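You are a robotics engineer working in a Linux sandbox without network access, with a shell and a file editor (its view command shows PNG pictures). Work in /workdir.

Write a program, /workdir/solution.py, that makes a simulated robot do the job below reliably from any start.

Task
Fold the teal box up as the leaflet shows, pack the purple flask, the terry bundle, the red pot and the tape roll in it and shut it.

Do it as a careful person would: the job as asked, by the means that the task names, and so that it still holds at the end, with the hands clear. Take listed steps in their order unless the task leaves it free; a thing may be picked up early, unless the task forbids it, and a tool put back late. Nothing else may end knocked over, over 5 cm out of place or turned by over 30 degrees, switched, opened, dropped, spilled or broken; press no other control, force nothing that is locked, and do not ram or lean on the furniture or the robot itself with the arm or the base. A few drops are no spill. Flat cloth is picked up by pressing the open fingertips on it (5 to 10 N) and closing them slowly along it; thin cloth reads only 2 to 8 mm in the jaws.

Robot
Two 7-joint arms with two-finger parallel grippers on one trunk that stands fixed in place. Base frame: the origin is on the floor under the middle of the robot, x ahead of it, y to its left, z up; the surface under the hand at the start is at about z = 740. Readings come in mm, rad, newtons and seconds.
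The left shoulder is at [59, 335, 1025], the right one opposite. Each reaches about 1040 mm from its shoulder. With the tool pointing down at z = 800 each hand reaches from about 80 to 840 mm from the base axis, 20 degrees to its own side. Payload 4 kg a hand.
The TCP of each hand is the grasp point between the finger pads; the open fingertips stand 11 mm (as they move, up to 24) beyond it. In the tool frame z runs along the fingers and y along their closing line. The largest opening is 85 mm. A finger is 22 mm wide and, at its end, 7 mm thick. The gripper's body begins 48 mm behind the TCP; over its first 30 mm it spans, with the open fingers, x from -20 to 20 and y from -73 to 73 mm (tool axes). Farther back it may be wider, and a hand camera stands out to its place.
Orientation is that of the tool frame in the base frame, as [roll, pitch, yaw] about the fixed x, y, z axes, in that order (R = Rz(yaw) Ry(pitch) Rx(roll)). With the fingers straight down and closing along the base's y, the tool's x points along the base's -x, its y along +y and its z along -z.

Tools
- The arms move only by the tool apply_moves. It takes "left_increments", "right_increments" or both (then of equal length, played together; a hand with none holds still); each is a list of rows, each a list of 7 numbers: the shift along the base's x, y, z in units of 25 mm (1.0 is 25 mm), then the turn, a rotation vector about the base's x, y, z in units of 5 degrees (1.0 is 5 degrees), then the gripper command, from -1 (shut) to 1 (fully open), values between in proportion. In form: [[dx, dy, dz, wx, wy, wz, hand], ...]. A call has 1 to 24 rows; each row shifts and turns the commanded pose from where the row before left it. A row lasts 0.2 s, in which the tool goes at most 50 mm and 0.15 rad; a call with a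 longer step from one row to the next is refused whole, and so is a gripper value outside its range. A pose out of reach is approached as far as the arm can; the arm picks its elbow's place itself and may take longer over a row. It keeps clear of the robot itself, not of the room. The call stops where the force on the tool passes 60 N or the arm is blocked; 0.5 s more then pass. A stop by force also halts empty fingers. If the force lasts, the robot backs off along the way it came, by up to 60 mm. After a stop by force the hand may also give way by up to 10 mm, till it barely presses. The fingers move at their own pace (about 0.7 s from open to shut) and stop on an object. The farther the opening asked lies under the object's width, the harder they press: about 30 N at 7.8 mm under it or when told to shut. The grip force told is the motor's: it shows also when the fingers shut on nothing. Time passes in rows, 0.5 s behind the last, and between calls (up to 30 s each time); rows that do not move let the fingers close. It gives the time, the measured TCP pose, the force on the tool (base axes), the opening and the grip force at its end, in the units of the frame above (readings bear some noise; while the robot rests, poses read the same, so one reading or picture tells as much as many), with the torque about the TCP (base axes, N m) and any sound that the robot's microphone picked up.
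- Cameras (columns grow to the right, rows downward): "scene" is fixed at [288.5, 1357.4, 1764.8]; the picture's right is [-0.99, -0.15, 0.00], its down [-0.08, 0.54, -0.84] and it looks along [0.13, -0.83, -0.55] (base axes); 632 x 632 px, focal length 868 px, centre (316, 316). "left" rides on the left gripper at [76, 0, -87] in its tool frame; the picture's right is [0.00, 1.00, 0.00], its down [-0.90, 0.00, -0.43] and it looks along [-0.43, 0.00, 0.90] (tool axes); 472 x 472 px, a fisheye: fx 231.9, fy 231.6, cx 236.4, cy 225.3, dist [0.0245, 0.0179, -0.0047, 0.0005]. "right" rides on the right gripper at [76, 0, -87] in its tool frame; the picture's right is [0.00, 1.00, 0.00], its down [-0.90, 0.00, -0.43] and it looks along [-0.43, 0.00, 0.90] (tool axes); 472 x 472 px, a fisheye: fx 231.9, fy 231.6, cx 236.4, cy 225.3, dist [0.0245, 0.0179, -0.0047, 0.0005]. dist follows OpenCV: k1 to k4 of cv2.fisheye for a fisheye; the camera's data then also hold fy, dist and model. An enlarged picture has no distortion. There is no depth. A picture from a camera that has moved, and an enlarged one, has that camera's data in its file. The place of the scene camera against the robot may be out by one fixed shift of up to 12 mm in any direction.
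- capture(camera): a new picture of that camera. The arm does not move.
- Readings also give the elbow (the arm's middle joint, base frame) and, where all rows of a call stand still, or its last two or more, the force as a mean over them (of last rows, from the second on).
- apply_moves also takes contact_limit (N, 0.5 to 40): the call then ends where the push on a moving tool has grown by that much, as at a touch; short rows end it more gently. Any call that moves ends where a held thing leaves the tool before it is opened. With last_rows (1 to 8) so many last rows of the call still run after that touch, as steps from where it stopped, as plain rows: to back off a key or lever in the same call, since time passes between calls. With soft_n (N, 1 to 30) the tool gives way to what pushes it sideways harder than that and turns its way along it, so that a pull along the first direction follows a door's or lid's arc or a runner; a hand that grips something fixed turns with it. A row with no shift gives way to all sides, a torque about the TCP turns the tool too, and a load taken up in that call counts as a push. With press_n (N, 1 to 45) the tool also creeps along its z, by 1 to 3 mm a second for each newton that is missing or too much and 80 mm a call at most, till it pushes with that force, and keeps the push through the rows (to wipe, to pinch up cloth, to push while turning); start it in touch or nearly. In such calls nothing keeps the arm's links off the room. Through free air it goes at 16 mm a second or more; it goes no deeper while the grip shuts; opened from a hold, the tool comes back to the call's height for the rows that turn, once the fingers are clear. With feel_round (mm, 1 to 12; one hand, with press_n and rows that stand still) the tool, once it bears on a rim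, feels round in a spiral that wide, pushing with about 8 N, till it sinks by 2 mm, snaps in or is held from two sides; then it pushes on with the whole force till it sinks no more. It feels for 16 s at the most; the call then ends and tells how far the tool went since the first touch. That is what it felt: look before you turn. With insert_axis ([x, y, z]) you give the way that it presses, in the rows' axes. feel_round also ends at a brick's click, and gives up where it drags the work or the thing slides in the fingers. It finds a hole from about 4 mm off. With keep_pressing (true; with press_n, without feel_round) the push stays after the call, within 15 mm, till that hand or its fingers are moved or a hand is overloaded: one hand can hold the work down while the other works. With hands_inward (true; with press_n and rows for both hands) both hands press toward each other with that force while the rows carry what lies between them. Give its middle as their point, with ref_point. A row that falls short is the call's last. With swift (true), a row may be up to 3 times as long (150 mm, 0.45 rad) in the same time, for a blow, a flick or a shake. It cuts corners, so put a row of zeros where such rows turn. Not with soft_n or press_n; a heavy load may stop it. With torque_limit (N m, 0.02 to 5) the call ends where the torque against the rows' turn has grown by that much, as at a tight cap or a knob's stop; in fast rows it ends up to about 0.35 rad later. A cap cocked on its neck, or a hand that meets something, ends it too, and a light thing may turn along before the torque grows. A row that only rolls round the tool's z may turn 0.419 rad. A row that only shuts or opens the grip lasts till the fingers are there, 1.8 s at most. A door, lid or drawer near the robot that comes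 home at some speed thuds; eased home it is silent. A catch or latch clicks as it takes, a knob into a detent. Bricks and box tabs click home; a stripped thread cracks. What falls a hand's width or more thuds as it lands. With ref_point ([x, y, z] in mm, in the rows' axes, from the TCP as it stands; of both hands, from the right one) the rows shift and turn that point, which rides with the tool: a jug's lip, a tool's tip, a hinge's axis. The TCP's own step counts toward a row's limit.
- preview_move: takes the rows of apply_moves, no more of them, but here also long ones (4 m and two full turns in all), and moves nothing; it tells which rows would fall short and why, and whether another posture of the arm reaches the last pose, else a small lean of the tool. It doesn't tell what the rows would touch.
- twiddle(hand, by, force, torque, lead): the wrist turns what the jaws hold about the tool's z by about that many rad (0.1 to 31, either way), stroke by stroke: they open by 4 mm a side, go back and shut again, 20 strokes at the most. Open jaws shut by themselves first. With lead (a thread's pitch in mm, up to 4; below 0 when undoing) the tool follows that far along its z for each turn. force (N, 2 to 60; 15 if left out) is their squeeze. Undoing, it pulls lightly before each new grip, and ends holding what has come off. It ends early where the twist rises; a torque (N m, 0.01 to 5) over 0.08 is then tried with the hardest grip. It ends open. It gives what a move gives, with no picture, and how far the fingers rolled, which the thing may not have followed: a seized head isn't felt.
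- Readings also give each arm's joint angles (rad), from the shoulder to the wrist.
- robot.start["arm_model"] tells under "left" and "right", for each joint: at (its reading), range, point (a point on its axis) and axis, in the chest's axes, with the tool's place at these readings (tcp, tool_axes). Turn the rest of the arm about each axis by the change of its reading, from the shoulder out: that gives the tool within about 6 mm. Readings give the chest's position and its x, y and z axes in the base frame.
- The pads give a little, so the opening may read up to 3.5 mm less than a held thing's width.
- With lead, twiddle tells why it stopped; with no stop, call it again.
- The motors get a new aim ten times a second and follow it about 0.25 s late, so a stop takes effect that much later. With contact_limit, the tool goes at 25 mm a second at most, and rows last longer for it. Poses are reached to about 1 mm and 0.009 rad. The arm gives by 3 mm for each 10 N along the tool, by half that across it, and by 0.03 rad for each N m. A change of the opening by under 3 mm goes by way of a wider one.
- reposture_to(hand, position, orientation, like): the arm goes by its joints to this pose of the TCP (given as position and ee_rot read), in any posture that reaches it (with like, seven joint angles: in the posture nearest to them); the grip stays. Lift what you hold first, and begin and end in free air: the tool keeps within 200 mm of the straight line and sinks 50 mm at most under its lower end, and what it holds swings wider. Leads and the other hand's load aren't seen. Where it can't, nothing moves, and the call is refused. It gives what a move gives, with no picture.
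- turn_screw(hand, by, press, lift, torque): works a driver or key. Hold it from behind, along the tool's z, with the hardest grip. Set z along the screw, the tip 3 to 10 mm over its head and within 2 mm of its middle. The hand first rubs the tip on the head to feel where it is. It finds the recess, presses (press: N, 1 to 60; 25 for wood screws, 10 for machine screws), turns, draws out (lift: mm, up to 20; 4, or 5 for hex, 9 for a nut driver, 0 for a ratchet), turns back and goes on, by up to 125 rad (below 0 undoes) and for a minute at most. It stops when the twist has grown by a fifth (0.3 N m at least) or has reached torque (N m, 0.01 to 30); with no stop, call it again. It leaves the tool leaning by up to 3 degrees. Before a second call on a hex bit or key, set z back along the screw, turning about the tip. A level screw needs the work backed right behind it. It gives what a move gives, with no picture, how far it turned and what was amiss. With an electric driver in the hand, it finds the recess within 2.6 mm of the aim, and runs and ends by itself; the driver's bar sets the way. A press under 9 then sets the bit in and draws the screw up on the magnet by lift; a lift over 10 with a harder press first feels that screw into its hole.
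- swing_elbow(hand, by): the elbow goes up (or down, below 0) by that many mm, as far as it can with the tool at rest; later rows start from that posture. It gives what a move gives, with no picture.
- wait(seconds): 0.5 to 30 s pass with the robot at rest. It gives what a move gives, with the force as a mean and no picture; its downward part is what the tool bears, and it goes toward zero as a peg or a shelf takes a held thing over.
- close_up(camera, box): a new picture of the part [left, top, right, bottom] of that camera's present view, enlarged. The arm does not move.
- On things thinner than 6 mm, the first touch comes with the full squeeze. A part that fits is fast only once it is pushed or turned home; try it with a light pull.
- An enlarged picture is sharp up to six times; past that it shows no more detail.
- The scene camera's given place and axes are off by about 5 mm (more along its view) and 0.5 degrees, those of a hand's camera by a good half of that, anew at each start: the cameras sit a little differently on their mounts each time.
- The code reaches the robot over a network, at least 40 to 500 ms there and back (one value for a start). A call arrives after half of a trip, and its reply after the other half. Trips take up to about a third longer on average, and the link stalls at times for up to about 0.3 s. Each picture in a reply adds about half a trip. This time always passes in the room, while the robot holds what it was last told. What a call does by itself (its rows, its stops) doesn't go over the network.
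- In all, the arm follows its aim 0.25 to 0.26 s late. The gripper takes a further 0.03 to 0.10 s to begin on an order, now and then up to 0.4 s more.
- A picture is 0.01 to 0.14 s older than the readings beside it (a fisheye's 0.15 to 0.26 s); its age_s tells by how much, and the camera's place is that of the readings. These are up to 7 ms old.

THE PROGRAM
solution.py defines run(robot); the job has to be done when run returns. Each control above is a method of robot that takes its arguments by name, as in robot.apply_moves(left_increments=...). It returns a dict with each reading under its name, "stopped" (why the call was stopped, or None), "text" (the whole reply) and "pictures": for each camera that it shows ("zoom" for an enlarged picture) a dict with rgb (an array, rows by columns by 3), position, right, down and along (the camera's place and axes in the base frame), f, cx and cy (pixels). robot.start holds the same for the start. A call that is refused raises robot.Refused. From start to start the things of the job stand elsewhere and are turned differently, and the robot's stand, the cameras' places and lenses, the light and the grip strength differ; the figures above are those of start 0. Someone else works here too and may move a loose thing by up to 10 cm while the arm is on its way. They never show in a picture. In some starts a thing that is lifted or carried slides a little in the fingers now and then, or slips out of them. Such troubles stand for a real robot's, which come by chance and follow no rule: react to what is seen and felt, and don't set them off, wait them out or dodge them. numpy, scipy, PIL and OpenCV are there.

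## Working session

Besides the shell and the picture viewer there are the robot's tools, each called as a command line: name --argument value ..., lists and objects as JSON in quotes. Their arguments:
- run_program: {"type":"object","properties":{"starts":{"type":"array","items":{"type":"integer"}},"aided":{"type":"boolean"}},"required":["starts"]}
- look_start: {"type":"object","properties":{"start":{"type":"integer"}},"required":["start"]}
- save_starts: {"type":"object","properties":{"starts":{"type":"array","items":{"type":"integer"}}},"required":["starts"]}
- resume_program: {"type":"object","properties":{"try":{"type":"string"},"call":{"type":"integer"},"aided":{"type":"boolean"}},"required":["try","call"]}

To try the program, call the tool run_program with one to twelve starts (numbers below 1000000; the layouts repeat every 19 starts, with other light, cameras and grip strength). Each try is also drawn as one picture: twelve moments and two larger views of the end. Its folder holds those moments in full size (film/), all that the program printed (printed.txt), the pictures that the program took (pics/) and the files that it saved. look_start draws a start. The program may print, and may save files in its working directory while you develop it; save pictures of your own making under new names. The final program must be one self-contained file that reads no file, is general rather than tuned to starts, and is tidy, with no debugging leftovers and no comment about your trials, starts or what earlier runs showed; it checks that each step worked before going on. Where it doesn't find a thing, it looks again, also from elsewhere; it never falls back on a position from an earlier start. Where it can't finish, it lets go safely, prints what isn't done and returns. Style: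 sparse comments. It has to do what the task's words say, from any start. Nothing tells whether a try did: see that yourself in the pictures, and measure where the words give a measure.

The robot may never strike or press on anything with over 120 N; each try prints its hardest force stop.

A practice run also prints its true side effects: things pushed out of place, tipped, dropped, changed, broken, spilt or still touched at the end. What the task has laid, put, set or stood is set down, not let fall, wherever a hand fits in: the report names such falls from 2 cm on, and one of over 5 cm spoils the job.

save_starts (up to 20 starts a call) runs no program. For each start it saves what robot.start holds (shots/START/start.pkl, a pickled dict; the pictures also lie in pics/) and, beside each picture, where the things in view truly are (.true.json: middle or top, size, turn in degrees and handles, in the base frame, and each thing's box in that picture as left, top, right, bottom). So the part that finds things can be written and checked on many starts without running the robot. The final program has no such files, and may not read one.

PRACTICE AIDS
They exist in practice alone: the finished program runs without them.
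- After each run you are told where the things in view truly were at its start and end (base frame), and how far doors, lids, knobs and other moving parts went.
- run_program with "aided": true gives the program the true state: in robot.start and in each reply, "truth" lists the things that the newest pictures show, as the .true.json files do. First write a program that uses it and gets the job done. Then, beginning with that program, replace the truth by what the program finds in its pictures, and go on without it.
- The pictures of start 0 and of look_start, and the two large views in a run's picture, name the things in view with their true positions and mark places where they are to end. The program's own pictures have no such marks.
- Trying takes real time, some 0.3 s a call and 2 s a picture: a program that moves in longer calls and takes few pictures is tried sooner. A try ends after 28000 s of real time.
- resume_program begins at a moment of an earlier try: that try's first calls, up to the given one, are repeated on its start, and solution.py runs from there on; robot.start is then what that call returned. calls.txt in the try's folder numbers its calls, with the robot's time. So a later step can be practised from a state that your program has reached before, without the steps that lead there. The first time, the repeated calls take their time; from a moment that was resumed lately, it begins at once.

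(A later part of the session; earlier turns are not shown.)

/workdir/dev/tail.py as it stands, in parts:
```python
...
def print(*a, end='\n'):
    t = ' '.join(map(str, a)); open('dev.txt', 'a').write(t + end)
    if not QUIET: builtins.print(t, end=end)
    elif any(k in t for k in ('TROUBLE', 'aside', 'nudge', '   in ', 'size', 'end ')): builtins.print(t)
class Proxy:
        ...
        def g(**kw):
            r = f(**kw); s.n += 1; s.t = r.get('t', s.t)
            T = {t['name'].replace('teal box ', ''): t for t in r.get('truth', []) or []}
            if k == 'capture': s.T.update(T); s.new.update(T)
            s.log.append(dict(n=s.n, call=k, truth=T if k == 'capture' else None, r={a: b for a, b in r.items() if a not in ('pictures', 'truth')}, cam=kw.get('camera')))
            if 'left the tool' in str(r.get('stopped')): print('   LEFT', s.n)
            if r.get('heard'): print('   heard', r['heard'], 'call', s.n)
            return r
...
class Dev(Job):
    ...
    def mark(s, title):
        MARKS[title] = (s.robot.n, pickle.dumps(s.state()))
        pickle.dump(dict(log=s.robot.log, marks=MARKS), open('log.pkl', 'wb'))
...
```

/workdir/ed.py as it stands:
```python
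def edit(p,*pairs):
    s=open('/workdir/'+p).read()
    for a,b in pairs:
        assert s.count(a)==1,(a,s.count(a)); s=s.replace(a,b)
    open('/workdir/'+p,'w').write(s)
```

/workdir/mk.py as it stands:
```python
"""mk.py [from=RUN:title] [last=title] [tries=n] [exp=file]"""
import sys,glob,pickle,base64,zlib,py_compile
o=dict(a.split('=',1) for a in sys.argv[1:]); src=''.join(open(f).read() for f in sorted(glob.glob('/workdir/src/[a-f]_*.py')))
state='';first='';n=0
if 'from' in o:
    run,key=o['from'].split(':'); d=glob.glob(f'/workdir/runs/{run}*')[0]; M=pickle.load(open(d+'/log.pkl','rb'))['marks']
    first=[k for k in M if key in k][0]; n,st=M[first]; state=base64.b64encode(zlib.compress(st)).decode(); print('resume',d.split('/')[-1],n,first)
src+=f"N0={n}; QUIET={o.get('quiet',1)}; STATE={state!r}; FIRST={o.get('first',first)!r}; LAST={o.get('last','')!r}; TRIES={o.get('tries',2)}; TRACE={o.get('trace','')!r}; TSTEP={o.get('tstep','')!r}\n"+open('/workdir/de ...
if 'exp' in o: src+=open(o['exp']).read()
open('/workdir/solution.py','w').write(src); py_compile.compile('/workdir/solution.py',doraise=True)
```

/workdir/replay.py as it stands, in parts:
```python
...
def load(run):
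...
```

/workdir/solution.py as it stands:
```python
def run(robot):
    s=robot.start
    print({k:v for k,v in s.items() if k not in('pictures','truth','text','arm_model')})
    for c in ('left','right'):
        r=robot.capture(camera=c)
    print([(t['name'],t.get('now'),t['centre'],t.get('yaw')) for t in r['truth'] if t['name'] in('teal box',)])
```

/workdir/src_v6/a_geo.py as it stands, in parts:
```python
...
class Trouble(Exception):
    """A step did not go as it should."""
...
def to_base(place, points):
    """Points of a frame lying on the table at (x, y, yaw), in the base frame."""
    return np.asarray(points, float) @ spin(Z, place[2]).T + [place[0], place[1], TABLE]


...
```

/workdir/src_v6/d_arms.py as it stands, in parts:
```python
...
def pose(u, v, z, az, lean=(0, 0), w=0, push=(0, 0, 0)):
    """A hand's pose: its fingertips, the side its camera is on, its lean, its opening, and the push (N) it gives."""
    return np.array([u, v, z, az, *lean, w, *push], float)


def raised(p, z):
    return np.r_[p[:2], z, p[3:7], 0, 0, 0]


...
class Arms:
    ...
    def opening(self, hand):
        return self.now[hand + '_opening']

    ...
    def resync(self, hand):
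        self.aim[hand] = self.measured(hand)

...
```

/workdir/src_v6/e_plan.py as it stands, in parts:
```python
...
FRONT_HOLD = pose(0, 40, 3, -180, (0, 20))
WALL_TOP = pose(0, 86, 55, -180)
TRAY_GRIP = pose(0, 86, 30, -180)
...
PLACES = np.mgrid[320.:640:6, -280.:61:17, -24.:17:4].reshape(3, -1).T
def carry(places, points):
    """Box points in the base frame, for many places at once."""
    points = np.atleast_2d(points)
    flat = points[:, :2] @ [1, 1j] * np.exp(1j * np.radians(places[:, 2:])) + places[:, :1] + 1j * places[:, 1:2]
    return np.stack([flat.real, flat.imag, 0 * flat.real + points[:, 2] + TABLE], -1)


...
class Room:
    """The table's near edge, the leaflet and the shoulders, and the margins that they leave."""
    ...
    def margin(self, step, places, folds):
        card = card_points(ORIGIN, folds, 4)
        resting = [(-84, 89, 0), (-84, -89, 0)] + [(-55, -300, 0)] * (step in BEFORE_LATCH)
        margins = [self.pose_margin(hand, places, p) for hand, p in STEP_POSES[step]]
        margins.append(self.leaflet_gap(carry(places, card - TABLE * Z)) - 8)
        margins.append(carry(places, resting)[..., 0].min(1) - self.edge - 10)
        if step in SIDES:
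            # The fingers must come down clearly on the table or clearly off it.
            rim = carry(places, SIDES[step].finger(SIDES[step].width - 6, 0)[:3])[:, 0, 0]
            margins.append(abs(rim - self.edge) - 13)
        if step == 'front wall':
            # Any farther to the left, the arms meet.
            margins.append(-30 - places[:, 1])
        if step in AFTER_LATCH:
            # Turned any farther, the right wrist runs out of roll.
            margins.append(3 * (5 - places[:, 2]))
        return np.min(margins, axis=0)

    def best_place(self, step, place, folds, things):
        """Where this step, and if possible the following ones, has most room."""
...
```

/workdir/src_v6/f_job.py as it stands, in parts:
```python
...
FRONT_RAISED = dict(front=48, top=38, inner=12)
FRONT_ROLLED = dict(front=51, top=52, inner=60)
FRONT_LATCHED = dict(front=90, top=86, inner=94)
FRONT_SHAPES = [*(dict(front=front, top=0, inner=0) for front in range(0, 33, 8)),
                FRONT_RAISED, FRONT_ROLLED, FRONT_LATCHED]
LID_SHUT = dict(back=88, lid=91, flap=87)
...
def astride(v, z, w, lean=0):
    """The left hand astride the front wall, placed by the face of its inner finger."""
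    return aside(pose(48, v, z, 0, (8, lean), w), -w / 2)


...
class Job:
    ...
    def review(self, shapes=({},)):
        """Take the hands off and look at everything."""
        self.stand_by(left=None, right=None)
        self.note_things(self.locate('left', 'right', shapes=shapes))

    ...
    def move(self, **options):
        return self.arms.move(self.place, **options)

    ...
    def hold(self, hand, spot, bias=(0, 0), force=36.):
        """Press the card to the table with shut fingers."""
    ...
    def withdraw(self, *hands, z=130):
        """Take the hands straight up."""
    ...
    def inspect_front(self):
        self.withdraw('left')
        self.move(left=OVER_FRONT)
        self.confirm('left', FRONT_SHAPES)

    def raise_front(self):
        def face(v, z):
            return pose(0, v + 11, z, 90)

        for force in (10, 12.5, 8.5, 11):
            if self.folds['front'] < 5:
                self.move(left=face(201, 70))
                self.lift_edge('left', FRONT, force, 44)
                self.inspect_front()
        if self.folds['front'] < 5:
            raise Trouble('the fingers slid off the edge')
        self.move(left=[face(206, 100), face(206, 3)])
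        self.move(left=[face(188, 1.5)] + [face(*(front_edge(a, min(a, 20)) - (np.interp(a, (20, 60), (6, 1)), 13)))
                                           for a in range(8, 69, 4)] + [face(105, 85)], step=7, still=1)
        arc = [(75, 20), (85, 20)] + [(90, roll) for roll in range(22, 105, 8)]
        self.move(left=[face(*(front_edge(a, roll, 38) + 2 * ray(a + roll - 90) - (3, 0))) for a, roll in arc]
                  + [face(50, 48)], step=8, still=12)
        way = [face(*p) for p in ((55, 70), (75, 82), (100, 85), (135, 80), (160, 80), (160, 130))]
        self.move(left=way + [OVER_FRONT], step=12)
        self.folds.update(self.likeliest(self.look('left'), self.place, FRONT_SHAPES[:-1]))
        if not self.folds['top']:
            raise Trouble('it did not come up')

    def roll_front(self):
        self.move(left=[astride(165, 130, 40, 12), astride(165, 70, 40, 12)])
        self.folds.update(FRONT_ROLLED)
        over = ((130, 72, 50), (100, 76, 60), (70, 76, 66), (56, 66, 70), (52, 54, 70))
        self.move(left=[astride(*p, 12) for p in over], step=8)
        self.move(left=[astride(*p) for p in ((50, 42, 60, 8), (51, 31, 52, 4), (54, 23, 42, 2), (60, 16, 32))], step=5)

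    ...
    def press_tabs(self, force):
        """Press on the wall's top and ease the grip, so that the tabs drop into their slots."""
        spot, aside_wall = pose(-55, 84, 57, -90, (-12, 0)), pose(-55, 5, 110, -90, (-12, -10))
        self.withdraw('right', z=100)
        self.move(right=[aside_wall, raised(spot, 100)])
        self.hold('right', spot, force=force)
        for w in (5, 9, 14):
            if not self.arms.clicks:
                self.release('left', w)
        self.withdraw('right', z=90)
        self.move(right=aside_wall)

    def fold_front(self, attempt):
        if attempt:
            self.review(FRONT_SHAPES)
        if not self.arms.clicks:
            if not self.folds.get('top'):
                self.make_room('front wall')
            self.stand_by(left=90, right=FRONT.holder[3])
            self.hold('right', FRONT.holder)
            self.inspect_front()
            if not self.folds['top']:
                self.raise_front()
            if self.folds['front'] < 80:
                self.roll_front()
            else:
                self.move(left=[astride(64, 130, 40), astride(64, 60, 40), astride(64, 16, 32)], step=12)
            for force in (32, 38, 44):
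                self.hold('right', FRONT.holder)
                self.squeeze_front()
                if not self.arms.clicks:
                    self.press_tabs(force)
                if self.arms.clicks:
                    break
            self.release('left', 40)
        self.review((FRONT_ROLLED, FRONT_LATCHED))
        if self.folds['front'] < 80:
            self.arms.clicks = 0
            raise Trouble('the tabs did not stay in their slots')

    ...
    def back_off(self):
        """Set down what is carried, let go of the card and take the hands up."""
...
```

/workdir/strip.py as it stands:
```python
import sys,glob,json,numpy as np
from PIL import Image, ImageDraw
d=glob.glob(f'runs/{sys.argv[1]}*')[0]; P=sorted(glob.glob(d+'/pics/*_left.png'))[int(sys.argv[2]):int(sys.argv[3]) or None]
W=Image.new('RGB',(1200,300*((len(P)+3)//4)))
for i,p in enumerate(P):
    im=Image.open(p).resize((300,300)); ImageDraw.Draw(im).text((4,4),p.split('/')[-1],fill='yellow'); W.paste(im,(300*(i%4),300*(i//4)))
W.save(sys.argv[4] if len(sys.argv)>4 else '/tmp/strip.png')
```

resume_program --try "061_start409" --call 157 --aided true

```text
start 409: the program ran to its end; ended at 363 s after 2 calls; force stops 0; side effects: kit box front is still touched; kit box inner is still touched; picture: runs/063_start409/film.png
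truly, at the start (base frame, mm): teal box middle [485.0, 11.0, 741.0], turned 159.0 degrees; purple flask middle [352.0, 357.0, 753.0], turned -148.0 degrees; teal box inside top [484.0, 10.0, 743.0], turned 159.0 degrees; terry bundle middle [356.0, 232.0, 754.0], turned 54.0 degrees; red pot middle [442.0, 289.0, 752.0], turned 76.0 degrees; tape roll middle [593.0, 379.0, 749.0], turned 27.0 degrees; teal box right side middle [383.0, 51.0, 741.0], turned to 0.0 degrees (shut 90.0, open 0.0); teal box right back ear middle [342.0, -56.0, 741.0], turned to 0.0 degrees (shut 90.0, open 0.0); teal box back wall middle [444.0, -96.0, 741.0], turned to -0.0 degrees (shut 90.0, open 0.0); teal box right front ear middle [424.0, 158.0, 741.0], turned to -0.0 degrees (shut 90.0, open 0.0); teal box front wall middle [526.0, 119.0, 741.0], turned to -0.0 degrees (shut 90.0, open 0.0); teal box right lid wing middle [311.0, -166.0, 741.0], turned to 0.0 degrees (shut 90.0, open 0.0); teal box wall top middle [536.0, 146.0, 741.0], turned to -0.0 degrees (shut 90.0, open 0.0); teal box left side middle [587.0, -28.0, 741.0], turned to 0.0 degrees (shut 90.0, open 0.0); teal box lid middle [405.0, -198.0, 741.0], turned to 0.0 degrees (shut 90.0, open 0.0); teal box left back ear middle [547.0, -134.0, 741.0], turned to 0.0 degrees (shut 90.0, open 0.0)
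truly, at the end (base frame, mm): teal box middle [440.0, -32.0, 743.0], turned 162.0 degrees; purple flask middle [352.0, 357.0, 753.0], turned -148.0 degrees; teal box inside top [439.0, -34.0, 745.0], turned 162.0 degrees; terry bundle middle [356.0, 232.0, 754.0], turned 54.0 degrees; red pot middle [442.0, 289.0, 752.0], turned 76.0 degrees; tape roll middle [593.0, 379.0, 749.0], turned 27.0 degrees; teal box left front ear middle [520.0, 32.0, 770.0], turned to 89.9 degrees (shut 90.0, open 0.0); teal box inner wall middle [466.0, 46.0, 772.0], turned to 116.9 degrees (shut 90.0, open 0.0); teal box front wall middle [468.0, 52.0, 769.0], turned to 90.3 degrees (shut 90.0, open 0.0); teal box wall top middle [467.0, 49.0, 796.0], turned to 62.8 degrees (shut 90.0, open 0.0); teal box left side middle [521.0, -59.0, 769.0], turned to 88.1 degrees (shut 90.0, open 0.0); teal box right front ear middle [414.0, 67.0, 770.0], turned to 89.9 degrees (shut 90.0, open 0.0); teal box right side middle [359.0, -6.0, 769.0], turned to 88.1 degrees (shut 90.0, open 0.0); teal box left back ear middle [466.0, -132.0, 770.0], turned to 89.2 degrees (shut 90.0, open 0.0); teal box right back ear middle [360.0, -96.0, 770.0], turned to 90.1 degrees (shut 90.0, open 0.0); teal box back wall middle [404.0, -141.0, 743.0], turned to -0.4 degrees (shut 90.0, open 0.0)
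truly, parts that move: teal box right side turns from 90 (shut) to 0 (open) degrees: 0 at the start, 0 to 142.4 on the way, 88.1 at the end; teal box right back ear turns from 90 (shut) to 0 (open) degrees: 0 at the start, -17.4 to 163.9 on the way, 90.1 at the end; teal box back wall turns from 90 (shut) to 0 (open) degrees: -0 at the start, -0.4 to 0.9 on the way, -0.4 at the end; teal box right front ear turns from 90 (shut) to 0 (open) degrees: -0 at the start, -17.4 to 165.3 on the way, 89.9 at the end; teal box front wall turns from 90 (shut) to 0 (open) degrees: -0 at the start, -0 to 90.9 on the way, 90.3 at the end; teal box right lid wing turns from 90 (shut) to 0 (open) degrees: 0 at the start, 0 to 0 on the way, 0 at the end; teal box wall top turns from 90 (shut) to 0 (open) degrees: -0 at the start, -0.1 to 63.6 on the way, 62.8 at the end; teal box left side turns from 90 (shut) to 0 (open) degrees: 0 at the start, 0 to 141.1 on the way, 88.1 at the end
{'stopped': None, 't': 362.6, 'left_position': [517.9, 32.6, 780.5], 'left_ee_rot': [-3.14, 0.136, -0.32], 'left_ft_force': [0.3, 0.3, -0.8], 'left_torque': [-0.01, -0.07, 0.03], 'left_opening': 9.1, 'left_grasp_force': 29.7, 'left_joint angles': [0.522, 0.93, -0.07, 1.292, 0.028, 1.054, -0.264], 'left_elbow': [354.4, 164.7, 1277.3], 'right_position': [413.9, 62.6, 863.0], 'right_ee_rot': [-2.934, 0.003, -1.888], 'right_ft_force': [-0.1, 0.3, -0.6], 'right_torque': [-0.03, -0.01, -0.01], 'right_opening': 0.0, 'right_grasp_force': 28.6, 'right_joint angles': [1.552, 0.885, 1.096, 1.599, -0.702, 1.019, -2.222], 'right_elbow': [74.6, -1.7, 1289.2], "right joints allow a turn about the tool's z of": [1.047, 0.0], 'chest position': [0.1, 0.1, 1024.8], 'chest axes': [[1.0, 0.0, 0.0], [0.0, 1.0, 0.0], [0.0, 0.0,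 1.0]]}
[('teal box', None, [440.0, -32.0, 743.0], 162.0)]
```

resume_program --try "061_start409" --call 158

```text
start 409: the program crashed; ended at 364 s after 2 calls; force stops 0; side effects: kit box front is still touched; kit box inner is still touched; picture: runs/064_start409/film.png
truly, at the start (base frame, mm): teal box middle [485.0, 11.0, 741.0], turned 159.0 degrees; purple flask middle [352.0, 357.0, 753.0], turned -148.0 degrees; teal box inside top [484.0, 10.0, 743.0], turned 159.0 degrees; terry bundle middle [356.0, 232.0, 754.0], turned 54.0 degrees; red pot middle [442.0, 289.0, 752.0], turned 76.0 degrees; tape roll middle [593.0, 379.0, 749.0], turned 27.0 degrees; teal box right side middle [383.0, 51.0, 741.0], turned to 0.0 degrees (shut 90.0, open 0.0); teal box right back ear middle [342.0, -56.0, 741.0], turned to 0.0 degrees (shut 90.0, open 0.0); teal box back wall middle [444.0, -96.0, 741.0], turned to -0.0 degrees (shut 90.0, open 0.0); teal box right front ear middle [424.0, 158.0, 741.0], turned to -0.0 degrees (shut 90.0, open 0.0); teal box front wall middle [526.0, 119.0, 741.0], turned to -0.0 degrees (shut 90.0, open 0.0); teal box right lid wing middle [311.0, -166.0, 741.0], turned to 0.0 degrees (shut 90.0, open 0.0); teal box wall top middle [536.0, 146.0, 741.0], turned to -0.0 degrees (shut 90.0, open 0.0); teal box left side middle [587.0, -28.0, 741.0], turned to 0.0 degrees (shut 90.0, open 0.0); teal box lid middle [405.0, -198.0, 741.0], turned to 0.0 degrees (shut 90.0, open 0.0); teal box left back ear middle [547.0, -134.0, 741.0], turned to 0.0 degrees (shut 90.0, open 0.0)
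truly, at the end (base frame, mm): teal box middle [440.0, -32.0, 743.0], turned 162.0 degrees; purple flask middle [352.0, 357.0, 753.0], turned -148.0 degrees; teal box inside top [439.0, -34.0, 745.0], turned 162.0 degrees; terry bundle middle [356.0, 232.0, 754.0], turned 54.0 degrees; red pot middle [442.0, 289.0, 752.0], turned 76.0 degrees; tape roll middle [593.0, 379.0, 749.0], turned 27.0 degrees; teal box left front ear middle [520.0, 32.0, 770.0], turned to 89.9 degrees (shut 90.0, open 0.0); teal box inner wall middle [466.0, 46.0, 772.0], turned to 116.9 degrees (shut 90.0, open 0.0); teal box front wall middle [468.0, 52.0, 769.0], turned to 90.3 degrees (shut 90.0, open 0.0); teal box wall top middle [467.0, 49.0, 796.0], turned to 62.8 degrees (shut 90.0, open 0.0); teal box left side middle [521.0, -59.0, 769.0], turned to 88.1 degrees (shut 90.0, open 0.0); teal box right front ear middle [414.0, 67.0, 770.0], turned to 89.9 degrees (shut 90.0, open 0.0); teal box right side middle [359.0, -6.0, 769.0], turned to 88.1 degrees (shut 90.0, open 0.0); teal box left back ear middle [466.0, -132.0, 770.0], turned to 89.2 degrees (shut 90.0, open 0.0); teal box right back ear middle [360.0, -96.0, 770.0], turned to 90.1 degrees (shut 90.0, open 0.0); teal box back wall middle [404.0, -141.0, 743.0], turned to -0.4 degrees (shut 90.0, open 0.0)
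truly, parts that move: teal box right side turns from 90 (shut) to 0 (open) degrees: 0 at the start, 0 to 88.1 on the way, 88.1 at the end; teal box right back ear turns from 90 (shut) to 0 (open) degrees: 0 at the start, 0 to 90.1 on the way, 90.1 at the end; teal box back wall turns from 90 (shut) to 0 (open) degrees: -0 at the start, -0.4 to -0 on the way, -0.4 at the end; teal box right front ear turns from 90 (shut) to 0 (open) degrees: -0 at the start, -0 to 89.9 on the way, 89.9 at the end; teal box front wall turns from 90 (shut) to 0 (open) degrees: -0 at the start, -0 to 90.3 on the way, 90.3 at the end; teal box right lid wing turns from 90 (shut) to 0 (open) degrees: 0 at the start, 0 to 0 on the way, 0 at the end; teal box wall top turns from 90 (shut) to 0 (open) degrees: -0 at the start, -0 to 62.8 on the way, 62.8 at the end; teal box left side turns from 90 (shut) to 0 (open) degrees: 0 at the start, 0 to 88.1 on the way, 88.1 at the end
{'stopped': None, 't': 363.4, 'left_position': [517.9, 32.5, 780.5], 'left_ee_rot': [-3.14, 0.136, -0.32], 'left_ft_force': [0.3, 0.2, -0.8], 'left_torque': [-0.01, -0.08, 0.03], 'left_opening': 9.1, 'left_grasp_force': 29.7, 'left_joint angles': [0.522, 0.93, -0.07, 1.292, 0.028, 1.054, -0.264], 'left_elbow': [354.4, 164.7, 1277.3], 'right_position': [413.8, 62.6, 862.9], 'right_ee_rot': [-2.934, 0.003, -1.888], 'right_ft_force': [-0.1, 0.3, -0.6], 'right_torque': [-0.03, -0.01, -0.01], 'right_opening': 0.0, 'right_grasp_force': 28.6, 'right_joint angles': [1.552, 0.885, 1.096, 1.599, -0.703, 1.019, -2.222], 'right_elbow': [74.6, -1.7, 1289.2], 'right hand out of reach, approached as far as the arm can': 'row 1 (row 1: the arm would meet the other arm; short by 10.0 mm and 0.0 rad)', "right joints allow a turn about the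 tool's z of": [1.047, 0.0], 'chest position': [0.1, 0.1, 1024.8], 'chest axes': [[1.0, 0.0, 0.0], [0.0, 1.0, 0.0], [0.0, 0.0, 1.0]]}
Traceback (most recent call last):
  File "solution.py", line 6, in run
    print([(t['name'],t.get('now'),t['centre'],t.get('yaw')) for t in r['truth'] if t['name'] in('teal box',)])
                                                                      ~^^^^^^^^^
KeyError: 'truth'
```

```bash
cd /workdir; ls runs/061_start409/pics | grep png | tr '\n' ' ' | cut -c1-900; python3 strip.py 061_start409 -24 -12
```

```text
000_left.png 000_right.png 000_scene.png 005_left.png 006_right.png 010_left.png 011_right.png 022_right.png 044_right.png 045_left.png 056_right.png 077_right.png 078_left.png 087_right.png 096_right.png 100_right.png 108_right.png 120_left.png 128_left.png 131_left.png 139_left.png 150_right.png 151_left.png 159_left.png 170_left.png 180_left.png 203_left.png 204_right.png 213_left.png 215_right.png 221_left.png 222_right.png 230_left.png 232_right.png 238_left.png 239_right.png 247_left.png 249_right.png 267_left.png 268_right.png 276_left.png 294_left.png 295_right.png 302_left.png 320_left.png 321_right.png 329_left.png 347_left.png 348_right.png 355_left.png 
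```

View /tmp/strip.png

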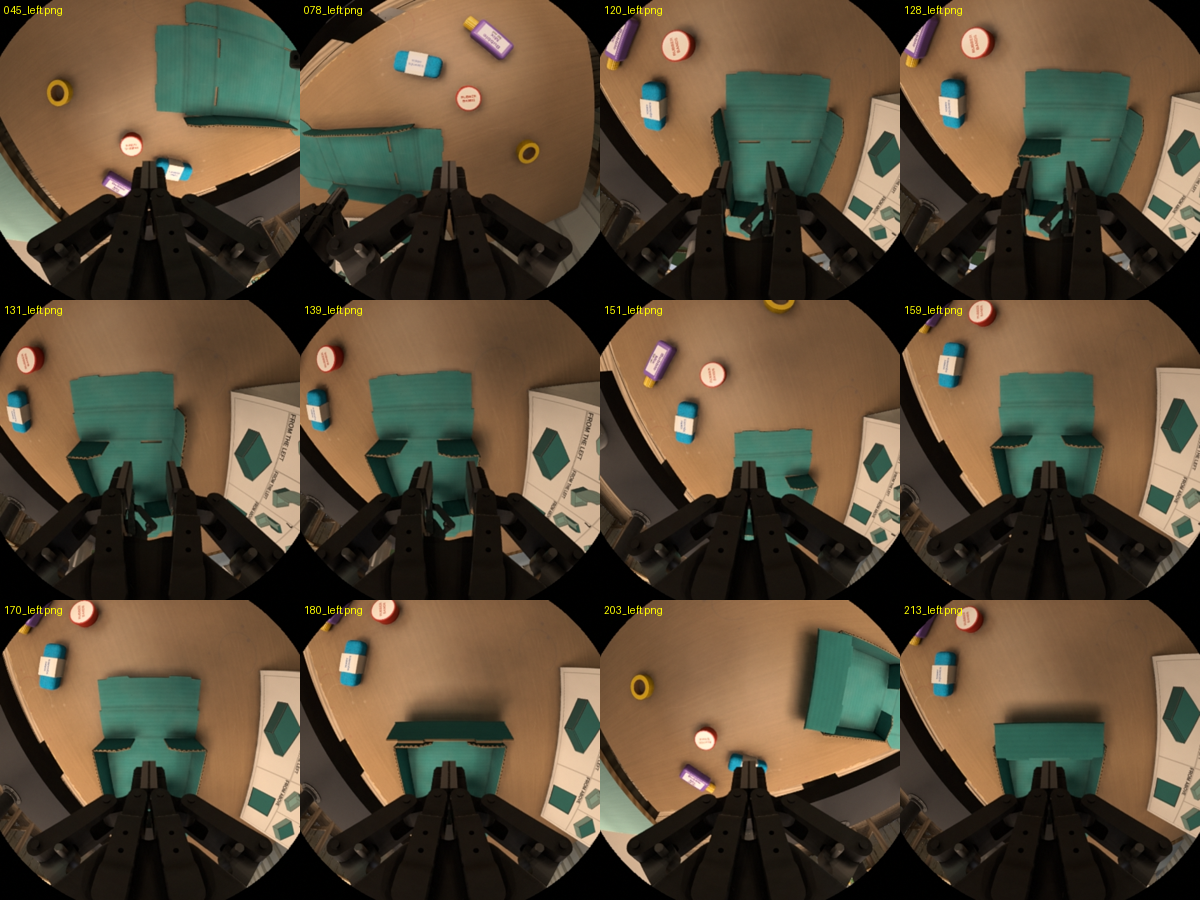

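```bash
cd /workdir; cat > dev/x_unlatch.py <<'E'
def experiment(job):
    global TRACE, TSTEP
    job.title='front'; orig=job.press_tabs; n=[0]
    def bad(force):
        n[0]+=1
        if n[0]==1:
            if MODE=='after':
                job.withdraw('right', z=100)
            raise Trouble('forced')
        orig(force)
    job.press_tabs=bad
    for attempt in range(NTRY):
        try:
            job.fold_front(min(attempt,4)); print('OK'); break
        except Trouble as e:
            print('  TROUBLE', str(e)[:100], '@', job.robot.n, [f.lineno for f in traceback.extract_tb(e.__traceback__)[1:5]]); job.back_off()
            if attempt==0: job.mark('fold the front wall again')
        if XTRACE: TRACE,TSTEP='left','front'
MODE='after'; NTRY=2; XTRACE=1
E
python3 mk.py from='062:front wall' quiet=0 exp=dev/x_unlatch.py
```

```text
resume 062_start409 110 fold the front wall
```

resume_program --try "062_start409" --call 110 --aided true

```text
start 409: the program crashed; ended at 354 s after 48 calls; force stops 0; side effects: none; picture: runs/065_start409/film.png
truly, at the start (base frame, mm): teal box middle [485.0, 11.0, 741.0], turned 159.0 degrees; purple flask middle [352.0, 357.0, 753.0], turned -148.0 degrees; teal box inside top [484.0, 10.0, 743.0], turned 159.0 degrees; terry bundle middle [356.0, 232.0, 754.0], turned 54.0 degrees; red pot middle [442.0, 289.0, 752.0], turned 76.0 degrees; tape roll middle [593.0, 379.0, 749.0], turned 27.0 degrees; teal box right side middle [383.0, 51.0, 741.0], turned to 0.0 degrees (shut 90.0, open 0.0); teal box right back ear middle [342.0, -56.0, 741.0], turned to 0.0 degrees (shut 90.0, open 0.0); teal box back wall middle [444.0, -96.0, 741.0], turned to -0.0 degrees (shut 90.0, open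 0.0); teal box right front ear middle [424.0, 158.0, 741.0], turned to -0.0 degrees (shut 90.0, open 0.0); teal box front wall middle [526.0, 119.0, 741.0], turned to -0.0 degrees (shut 90.0, open 0.0); teal box right lid wing middle [311.0, -166.0, 741.0], turned to 0.0 degrees (shut 90.0, open 0.0); teal box wall top middle [536.0, 146.0, 741.0], turned to -0.0 degrees (shut 90.0, open 0.0); teal box left side middle [587.0, -28.0, 741.0], turned to 0.0 degrees (shut 90.0, open 0.0); teal box lid middle [405.0, -198.0, 741.0], turned to 0.0 degrees (shut 90.0, open 0.0); teal box left back ear middle [547.0, -134.0, 741.0], turned to 0.0 degrees (shut 90.0, open 0.0)
truly, at the end (base frame, mm): teal box middle [478.0, -40.0, 742.0], turned 172.0 degrees; purple flask middle [352.0, 357.0, 753.0], turned -148.0 degrees; teal box inside top [478.0, -42.0, 743.0], turned 172.0 degrees; terry bundle middle [356.0, 232.0, 754.0], turned 54.0 degrees; red pot middle [442.0, 289.0, 752.0], turned 76.0 degrees; tape roll middle [593.0, 379.0, 749.0], turned 27.0 degrees; teal box wall top middle [489.0, 45.0, 794.0], turned to 73.1 degrees (shut 90.0, open 0.0); teal box left front ear middle [544.0, 38.0, 768.0], turned to 89.6 degrees (shut 90.0, open 0.0); teal box inner wall middle [489.0, 42.0, 769.0], turned to 105.7 degrees (shut 90.0, open 0.0); teal box right side middle [394.0, -28.0, 767.0], turned to 88.8 degrees (shut 90.0, open 0.0); teal box right back ear middle [411.0, -118.0, 768.0], turned to 87.7 degrees (shut 90.0, open 0.0); teal box left side middle [562.0, -51.0, 767.0], turned to 88.5 degrees (shut 90.0, open 0.0); teal box left back ear middle [522.0, -133.0, 768.0], turned to 89.1 degrees (shut 90.0, open 0.0); teal box right front ear middle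 [435.0, 53.0, 768.0], turned to 89.6 degrees (shut 90.0, open 0.0); teal box back wall middle [462.0, -154.0, 742.0], turned to -0.1 degrees (shut 90.0, open 0.0); teal box lid middle [447.0, -262.0, 741.0], turned to 0.1 degrees (shut 90.0, open 0.0)
truly, parts that move: teal box right side turns from 90 (shut) to 0 (open) degrees: 0 at the start, 0 to 143 on the way, 88.8 at the end; teal box right back ear turns from 90 (shut) to 0 (open) degrees: 0 at the start, -19 to 167.6 on the way, 87.7 at the end; teal box back wall turns from 90 (shut) to 0 (open) degrees: -0 at the start, -0.2 to 0.3 on the way, -0.1 at the end; teal box right front ear turns from 90 (shut) to 0 (open) degrees: -0 at the start, -19.1 to 163.3 on the way, 89.6 at the end; teal box front wall turns from 90 (shut) to 0 (open) degrees: -0 at the start, -0 to 90.8 on the way, 89.7 at the end; teal box right lid wing turns from 90 (shut) to 0 (open) degrees: 0 at the start, 0 to 0.1 on the way, 0.1 at the end; teal box wall top turns from 90 (shut) to 0 (open) degrees: -0 at the start, -0.2 to 96.7 on the way, 73.1 at the end; teal box left side turns from 90 (shut) to 0 (open) degrees: 0 at the start, 0 to 141.5 on the way, 88.5 at the end
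   drag [1 -55 17] got [-11 -54 13] at [476 -41 -8]
   @128 est front=1
   hold 41 grip 10 [-1 7 5] [1 5 2] [0 4 2]
   @138 est front=12 front=10 ERR[0.3 1.9 -0.0] tilt0
  TROUBLE forced @ 154 [1161, 1659]
Traceback (most recent call last):
  File "solution.py", line 1664, in experiment
    job.fold_front(min(attempt,4)); print('OK'); break
    ~~~~~~~~~~~~~~^^^^^^^^^^^^^^^^
  File "solution.py", line 1161, in fold_front
    self.press_tabs(force)
    ~~~~~~~~~~~~~~~^^^^^^^
  File "solution.py", line 1659, in bad
    raise Trouble('forced')
<run_path>.Trouble: forced

During handling of the above exception, another exception occurred:

Traceback (most recent call last):
  File "solution.py", line 1636, in run
    if 'experiment' in globals(): return experiment(job)
                                         ~~~~~~~~~~^^^^^
  File "solution.py", line 1667, in experiment
    if attempt==0: job.mark('fold the front wall again')
                   ~~~~~~~~^^^^^^^^^^^^^^^^^^^^^^^^^^^^^
  File "solution.py", line 1621, in mark
    MARKS[title] = (s.robot.n, pickle.dumps(s.state()))
                               ~~~~~~~~~~~~^^^^^^^^^^^
AttributeError: Can't get local object 'experiment.<locals>.bad'
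Traceback (most recent call last):
  File "solution.py", line 1650, in run
    finally: job.mark('end'); print('end', robot.n, robot.t)
             ~~~~~~~~^^^^^^^
  File "solution.py", line 1621, in mark
    MARKS[title] = (s.robot.n, pickle.dumps(s.state()))
                               ~~~~~~~~~~~~^^^^^^^^^^^
AttributeError: Can't get local object 'experiment.<locals>.bad'
```

```bash
cd /workdir; cat > dev/x_sprung.py <<'E'
def experiment(job):
    global TRACE, TSTEP
    job.title='front'; a=job.arms; job.holding={}
    for h,az in (('left',-18),('right',180)):
        a.aim[h][3]=az; a.aim[h][6]=min(a.opening(h),85); a.resync(h)
    job.place=np.array([441.,-33,-18]); job.folds.update(FRONT_ROLLED)
    if XTRACE: TRACE,TSTEP='left','front'
    for attempt in range(1,NTRY+1):
        try:
            job.fold_front(min(attempt,4)); print('OK'); break
        except Trouble as e:
            print('  TROUBLE', str(e)[:100], '@', job.robot.n, [f.lineno for f in traceback.extract_tb(e.__traceback__)[1:5]]); job.back_off()
NTRY=3; XTRACE=1
E
python3 mk.py from='062:front wall' quiet=0 exp=dev/x_sprung.py
```

```text
resume 062_start409 110 fold the front wall
```

resume_program --try "061_start409" --call 164 --aided true

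```text
start 409: the program ran to its end; ended at 486 s after 81 calls; force stops 0; side effects: none; picture: runs/066_start409/film.png
truly, at the start (base frame, mm): teal box middle [485.0, 11.0, 741.0], turned 159.0 degrees; purple flask middle [352.0, 357.0, 753.0], turned -148.0 degrees; teal box inside top [484.0, 10.0, 743.0], turned 159.0 degrees; terry bundle middle [356.0, 232.0, 754.0], turned 54.0 degrees; red pot middle [442.0, 289.0, 752.0], turned 76.0 degrees; tape roll middle [593.0, 379.0, 749.0], turned 27.0 degrees; teal box right side middle [383.0, 51.0, 741.0], turned to 0.0 degrees (shut 90.0, open 0.0); teal box right back ear middle [342.0, -56.0, 741.0], turned to 0.0 degrees (shut 90.0, open 0.0); teal box back wall middle [444.0, -96.0, 741.0], turned to -0.0 degrees (shut 90.0, open 0.0); teal box right front ear middle [424.0, 158.0, 741.0], turned to -0.0 degrees (shut 90.0, open 0.0); teal box front wall middle [526.0, 119.0, 741.0], turned to -0.0 degrees (shut 90.0, open 0.0); teal box right lid wing middle [311.0, -166.0, 741.0], turned to 0.0 degrees (shut 90.0, open 0.0); teal box wall top middle [536.0, 146.0, 741.0], turned to -0.0 degrees (shut 90.0, open 0.0); teal box left side middle [587.0, -28.0, 741.0], turned to 0.0 degrees (shut 90.0, open 0.0); teal box lid middle [405.0, -198.0, 741.0], turned to 0.0 degrees (shut 90.0, open 0.0); teal box left back ear middle [547.0, -134.0, 741.0], turned to 0.0 degrees (shut 90.0, open 0.0)
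truly, at the end (base frame, mm): teal box middle [443.0, -35.0, 741.0], turned 157.0 degrees; purple flask middle [352.0, 357.0, 753.0], turned -148.0 degrees; teal box inside top [443.0, -37.0, 743.0], turned 157.0 degrees; terry bundle middle [356.0, 232.0, 754.0], turned 54.0 degrees; red pot middle [442.0, 289.0, 752.0], turned 76.0 degrees; tape roll middle [593.0, 379.0, 749.0], turned 27.0 degrees; teal box inner wall middle [483.0, 57.0, 801.0], turned to 69.2 degrees (shut 90.0, open 0.0); teal box left front ear middle [530.0, 23.0, 770.0], turned to 86.8 degrees (shut 90.0, open 0.0); teal box wall top middle [491.0, 77.0, 785.0], turned to 28.2 degrees (shut 90.0, open 0.0); teal box front wall middle [484.0, 62.0, 762.0], turned to 51.2 degrees (shut 90.0, open 0.0); teal box left side middle [523.0, -69.0, 767.0], turned to 84.4 degrees (shut 90.0, open 0.0); teal box right side middle [364.0, -2.0, 767.0], turned to 85.2 degrees (shut 90.0, open 0.0); teal box right back ear middle [357.0, -92.0, 769.0], turned to 89.7 degrees (shut 90.0, open 0.0); teal box left back ear middle [463.0, -137.0, 770.0], turned to 88.8 degrees (shut 90.0, open 0.0); teal box right front ear middle [425.0, 67.0, 769.0], turned to 86.7 degrees (shut 90.0, open 0.0); teal box back wall middle [398.0, -141.0, 742.0], turned to 0.0 degrees (shut 90.0, open 0.0)
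truly, parts that move: teal box right side turns from 90 (shut) to 0 (open) degrees: 0 at the start, 0 to 88.1 on the way, 85.2 at the end; teal box right back ear turns from 90 (shut) to 0 (open) degrees: 0 at the start, 0 to 90.1 on the way, 89.7 at the end; teal box back wall turns from 90 (shut) to 0 (open) degrees: -0 at the start, -0.4 to 0.2 on the way, 0 at the end; teal box right front ear turns from 90 (shut) to 0 (open) degrees: -0 at the start, -0 to 89.9 on the way, 86.7 at the end; teal box front wall turns from 90 (shut) to 0 (open) degrees: -0 at the start, -0 to 90.3 on the way, 51.2 at the end; teal box right lid wing turns from 90 (shut) to 0 (open) degrees: 0 at the start, 0 to 0.5 on the way, 0.5 at the end; teal box wall top turns from 90 (shut) to 0 (open) degrees: -0 at the start, -0 to 62.8 on the way, 28.2 at the end; teal box left side turns from 90 (shut) to 0 (open) degrees: 0 at the start, 0 to 88.1 on the way, 84.4 at the end
   @114 est front=54 front=51 inner=69 s-=85 top=34
   @118 L896 r[-0.6 6.1 73.2]F[0 -0 0]w0.0 s+=84
   @120 L897 r[-0.8 6.9 12.5]F[0 -1 0]w0.0
   @122 L900 r[-0.9 6.4 7.4]F[-0 1 43]w0.0
   @124 L1084 l[-0.6 107.4 138.7]F[0 -1 -0]w0.1
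  TROUBLE the box is not in plain view @ 128 [1150, 1085, 848, 1586]
   @135 est front=54
   @138 L896 r[1.0 7.4 75.2]F[-0 -0 -0]w0.0
   @140 L897 r[0.8 6.3 15.5]F[-1 -0 1]w0.0
   @142 L900 r[1.1 6.1 7.4]F[-0 -0 36]w0.0
   @144 L1084 l[-2.4 108.8 136.1]F[0 -0 -0]w0.1
  TROUBLE the box is not in plain view @ 148 [1150, 1085, 848, 1586]
   @155 est front=53
   @158 L896 r[-4.2 4.4 73.6]F[-1 0 0]w0.0
   @160 L897 r[-1.0 3.6 16.0]F[0 0 1]w0.0
   @162 L900 r[-2.4 5.0 7.2]F[2 2 35]w0.0
   @164 L1084 l[-2.0 110.3 142.0]F[-1 -1 -0]w0.1
   @168 est front=53
   @170 L1111 l[49.4 183.9 63.5]F[-0 -0 0]w39.5
   @172 L1114 l[48.2 84.8 44.5]F[-0 0 -0]w69.9 front=54
   @174 L1115 l[48.7 82.1 26.2]F[-10 9 22]w52.8 front=69 inner=92 e++=87 top=20
   @176 L1120 l[49.0 82.3 24.8]F[-10 5 25]w52.8
   @178 L1122 l[48.8 83.4 24.8]F[2 -3 -3]w52.8 front=66
   @180 L1120 l[48.9 83.7 24.3]F[-9 7 23]w52.8
   @182 L1122 l[48.8 84.3 24.3]F[2 -2 -3]w52.8 s+=86
   @184 L1120 l[49.1 84.9 23.8]F[-10 7 23]w52.8 s-=87 top=23
   @186 L1122 l[48.9 83.4 25.0]F[2 -2 -5]w52.8 top=21
  TROUBLE the inner wall is stuck @ 186 [1159, 1128]
end 191 486.4
```

```bash
cd /workdir; python3 - <<'E'
from ed import edit
edit('src/f_job.py',
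("""FRONT_ROLLED = dict(front=51, top=52, inner=60)
""","""FRONT_SPRUNG = [dict(front=51, top=30, inner=69), dict(front=51, top=52, inner=60)]
"""),
("FRONT_RAISED, FRONT_ROLLED, FRONT_LATCHED]","FRONT_RAISED, *FRONT_SPRUNG, FRONT_LATCHED]"),
("self.review((FRONT_ROLLED, FRONT_LATCHED))","self.review([*FRONT_SPRUNG, FRONT_LATCHED])"),
("""        self.folds.update(FRONT_ROLLED)
        over = ((130, 72, 50), (100, 76, 60), (70, 76, 66), (56, 66, 70), (52, 54, 70))
        self.move(left=[astride(*p, 12) for p in over], step=8)
""","""        over = [(v, z, w, 12) for v, z, w in ((130, 72, 50), (100, 76, 60), (70, 76, 66), (56, 66, 70), (52, 54, 70))]
        if self.folds['inner'] > 40:
            # Once rolled, the inner wall springs back only to level; the outer finger must then bring the wall up.
            over = [(130, 72, 44, 28), (100, 68, 44, 28), (85, 62, 44, 28), (60, 58, 40, 28), (53, 50, 48, 16)]
        self.folds.update(FRONT_SPRUNG[0])
        self.move(left=[astride(*p) for p in over], step=8)
"""),
("""            self.inspect_front()
            if not self.folds['top']:
                self.raise_front()
""","""            if not self.folds.get('top'):
                self.inspect_front()
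            if not self.folds['top']:
                self.raise_front()
"""),
("""        spot, aside_wall = pose(-55, 84, 57, -90, (-12, 0)), pose(-55, 5, 110, -90, (-12, -10))
""","""        aside_wall = pose(-55, 5, 110, -90, (-12, -10))
"""),
("""        self.move(right=[aside_wall, raised(spot, 100)])
        self.hold('right', spot, force=force)
""","""        self.move(right=[aside_wall, raised(TAB_PRESS, 100)])
        self.hold('right', TAB_PRESS, force=force)
"""))
edit('src/e_plan.py',
("WALL_TOP = ","TAB_PRESS = pose(-55, 84, 57, -90, (-12, 0))\nWALL_TOP = "),
("margins.append(-30 - places[:, 1])","margins.append(15 - carry(places, TAB_PRESS[:3])[:, 0, 1])"))
E
sed -i 's/FRONT_ROLLED/FRONT_SPRUNG[0]/' dev/x_sprung.py; python3 mk.py from='062:front wall' quiet=0 exp=dev/x_sprung.py; cat > t22.py <<'E'
from replay import *
import glob,pickle,os
np.set_printoptions(precision=0,suppress=True,linewidth=200)
seen=set(); ys=[]
for d in sorted(glob.glob('runs/0[3-9]*'))[::-1]:
    if not os.path.exists(d+'/log.pkl'): continue
    k=int(d.split('start')[1])%19
    M=pickle.load(open(d+'/log.pkl','rb'))['marks']
    if 'fold the front wall' not in M or 'raise the back wall' not in M: continue
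    s=pickle.loads(M['fold the front wall'][1]); p=s['place']; R=Room(**s['room']); q=pickle.loads(M['raise the back wall'][1])['place']
    ys.append(tuple(np.int32(to_base(q,TAB_PRESS[:3])[:2]).tolist()))
    if k in seen: continue
    seen.add(k); st='front wall'; F=s['folds']; g=R.best_place(st,p,F,s['things'])
    print(f"{k:2d} e{R.edge:.0f} {p} m{R.margin(st,p[None],F)[0]:.0f} was {q} best {g} m{R.margin(st,g[None],F)[0]:.0f} n{(R.margin(st,PLACES,F)>8).sum()}")
print(sorted(set(ys),key=lambda a:-a[1])[:16])
E
python3 t22.py
```

```text
resume 062_start409 110 fold the front wall
10 e250 [487.  13. -21.] m-96 was [478. -36.  -8.] best [488. -93.  -4.] m20 n2489
 8 e349 [ 464. -177.   -1.] m19 was [ 461. -177.   -1.] best [ 464. -195.   -4.] m15 n1097
 7 e199 [ 460. -244.   -1.] m12 was [ 460. -246.   -1.] best [ 446. -246.   -4.] m15 n3083
 5 e250 [ 396. -269.    8.] m28 was [ 393. -273.    8.] best [ 398. -263.   -4.] m36 n1148
 4 e250 [ 502. -126.   -3.] m54 was [ 500. -128.   -3.] best [ 500. -127.   -4.] m54 n2800
 3 e349 [ 473. -220.    2.] m27 was [ 469. -218.    2.] best [ 470. -212.   -4.] m21 n1130
 1 e298 [ 471. -229.    4.] m29 was [ 469. -230.    4.] best [ 464. -229.   -4.] m15 n1436
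 0 e298 [ 434. -194.    4.] m36 was [ 432. -193.    4.] best [ 434. -195.   -4.] m36 n1252
15 e346 [ 458. -108.   -1.] m17 was [ 457. -109.   -2.] best [ 458. -110.   -4.] m12 n1174
 9 e349 [ 457. -135.   -1.] m12 was [ 458. -134.   -2.] best [ 464. -144.   -4.] m15 n1180
 2 e298 [ 470. -126.    1.] m41 was [ 466. -124.    0.] best [ 470. -127.   -4.] m54 n1392
18 e298 [ 494. -179.   -7.] m20 was [ 494. -177.   -6.] best [ 506. -178.   -4.] m17 n1616
17 e250 [466. -39.  -7.] m-35 was [465. -40.  -7.] best [464. -93.  -4.] m20 n2978
16 e298 [ 480. -143.  -10.] m48 was [ 479. -144.  -10.] best [ 482. -144.   -8.] m48 n1719
 6 e250 [ 441. -194.    3.] m9 was [ 440. -194.    3.] best [ 440. -195.   -4.] m33 n1545
14 e298 [ 484. -175.   -4.] m36 was [ 487. -176.   -4.] best [ 482. -195.   -4.] m25 n1991
12 e298 [ 465. -161.   17.] m51 was [ 463. -163.   17.] best [ 464. -161.   -4.] m60 n1984
11 e298 [ 472. -171.   -6.] m47 was [ 468. -168.   -6.] best [ 470. -178.   -4.] m48 n2095
13 e199 [ 452. -180.   -5.] m55 was [ 454. -181.   -4.] best [ 452. -178.   -4.] m57 n2978
[(428, 71), (489, 65), (417, 56), (435, 54), (434, 51), (420, 50), (437, 48), (380, 18), (353, 17), (420, 11), (437, 0), (441, -8), (352, -23), (404, -23), (410, -24), (405, -25)]
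```

resume_program --try "061_start409" --call 164 --aided true

```text
start 409: the program ran to its end; ended at 482 s after 52 calls; force stops 0; side effects: none; picture: runs/067_start409/film.png
truly, at the start (base frame, mm): teal box middle [485.0, 11.0, 741.0], turned 159.0 degrees; purple flask middle [352.0, 357.0, 753.0], turned -148.0 degrees; teal box inside top [484.0, 10.0, 743.0], turned 159.0 degrees; terry bundle middle [356.0, 232.0, 754.0], turned 54.0 degrees; red pot middle [442.0, 289.0, 752.0], turned 76.0 degrees; tape roll middle [593.0, 379.0, 749.0], turned 27.0 degrees; teal box right side middle [383.0, 51.0, 741.0], turned to 0.0 degrees (shut 90.0, open 0.0); teal box right back ear middle [342.0, -56.0, 741.0], turned to 0.0 degrees (shut 90.0, open 0.0); teal box back wall middle [444.0, -96.0, 741.0], turned to -0.0 degrees (shut 90.0, open 0.0); teal box right front ear middle [424.0, 158.0, 741.0], turned to -0.0 degrees (shut 90.0, open 0.0); teal box front wall middle [526.0, 119.0, 741.0], turned to -0.0 degrees (shut 90.0, open 0.0); teal box right lid wing middle [311.0, -166.0, 741.0], turned to 0.0 degrees (shut 90.0, open 0.0); teal box wall top middle [536.0, 146.0, 741.0], turned to -0.0 degrees (shut 90.0, open 0.0); teal box left side middle [587.0, -28.0, 741.0], turned to 0.0 degrees (shut 90.0, open 0.0); teal box lid middle [405.0, -198.0, 741.0], turned to 0.0 degrees (shut 90.0, open 0.0); teal box left back ear middle [547.0, -134.0, 741.0], turned to 0.0 degrees (shut 90.0, open 0.0)
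truly, at the end (base frame, mm): teal box middle [387.0, 133.0, 763.0], turned 159.0 degrees; purple flask middle [352.0, 357.0, 753.0], turned -148.0 degrees; teal box inside top [387.0, 131.0, 764.0], turned 159.0 degrees; terry bundle middle [356.0, 232.0, 754.0], turned 54.0 degrees; red pot middle [442.0, 289.0, 752.0], turned 76.0 degrees; tape roll middle [593.0, 379.0, 749.0], turned 27.0 degrees; teal box inner wall middle [423.0, 219.0, 828.0], turned to 71.0 degrees (shut 90.0, open 0.0); teal box right side middle [307.0, 161.0, 793.0], turned to 85.1 degrees (shut 90.0, open 0.0); teal box right front ear middle [365.0, 231.0, 801.0], turned to 87.0 degrees (shut 90.0, open 0.0); teal box left side middle [469.0, 100.0, 784.0], turned to 84.2 degrees (shut 90.0, open 0.0); teal box wall top middle [431.0, 242.0, 817.0], turned to 33.3 degrees (shut 90.0, open 0.0); teal box left front ear middle [472.0, 191.0, 796.0], turned to 87.2 degrees (shut 90.0, open 0.0); teal box right back ear middle [303.0, 70.0, 786.0], turned to 89.3 degrees (shut 90.0, open 0.0); teal box front wall middle [425.0, 229.0, 792.0], turned to 51.0 degrees (shut 90.0, open 0.0); teal box left back ear middle [412.0, 29.0, 781.0], turned to 88.4 degrees (shut 90.0, open 0.0); teal box back wall middle [347.0, 26.0, 754.0], turned to 1.4 degrees (shut 90.0, open 0.0)
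truly, parts that move: teal box right side turns from 90 (shut) to 0 (open) degrees: 0 at the start, 0 to 88.7 on the way, 85.1 at the end; teal box right back ear turns from 90 (shut) to 0 (open) degrees: 0 at the start, 0 to 89.8 on the way, 89.3 at the end; teal box back wall turns from 90 (shut) to 0 (open) degrees: -0 at the start, -2.9 to 4.4 on the way, 1.4 at the end; teal box right front ear turns from 90 (shut) to 0 (open) degrees: -0 at the start, -0 to 90 on the way, 87 at the end; teal box front wall turns from 90 (shut) to 0 (open) degrees: -0 at the start, -0 to 90.5 on the way, 51 at the end; teal box right lid wing turns from 90 (shut) to 0 (open) degrees: 0 at the start, 0 to 0 on the way, 0 at the end; teal box wall top turns from 90 (shut) to 0 (open) degrees: -0 at the start, -0 to 59.7 on the way, 33.3 at the end; teal box left side turns from 90 (shut) to 0 (open) degrees: 0 at the start, 0 to 88.7 on the way, 84.2 at the end
   @114 est front=54 front=51 inner=69 s-=85 top=34
   @118 L897 r[-0.5 5.0 73.2]F[0 -0 0]w0.0 s+=84
   @120 L898 r[-0.9 6.2 12.4]F[-1 0 -0]w0.0
   @122 L901 r[-1.3 5.7 7.1]F[-1 -0 44]w0.0
   @124 L1112 l[46.5 182.1 66.0]F[0 -0 -1]w39.6
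   @126 L1118 l[47.8 74.4 43.1]F[1 -1 1]w47.9 front=79 inner=76 top=37
   @128 L1119 l[48.4 74.2 16.2]F[1 2 3]w32.1 front=89 inner=101 s+=86 e-+=90 top=48
   @130 L1124 l[48.2 79.0 12.6]F[0 1 3]w22.9 inner=109 s-=87 top=52
   @132 L1126 l[45.8 86.9 13.8]F[6 2 -18]w9.3 inner=121 top=58 ERR[1.4 -1.1 -0.8] tilt0
   @134 L1130 l[45.5 86.6 12.8]F[1 2 -0]w9.3 ERR[1.4 -1.1 -0.8] tilt0
  TROUBLE right hand out of reach, approached as far as the arm can @ 137 [1166, 1138, 1597, 887]
  TROUBLE the box is not in plain view @ 147 [1148, 857, 1591, 843]
   @154 est front=50 front=51 inner=71 s+=84 e-+=87 s-=85 top=33 ERR[-0.4 1.2 0.1] tilt6
   @158 L897 r[-3.4 3.5 73.7]F[-2 -1 -0]w0.0 ERR[-0.4 1.2 0.1] tilt6
   @160 L898 r[-1.5 3.1 25.3]F[-0 -0 2]w0.0 back=4 ERR[-0.8 0.8 -0.3] tilt9
  TROUBLE something is in the way of the holding fingers @ 160 [1153, 899]
end 162 482.3
```

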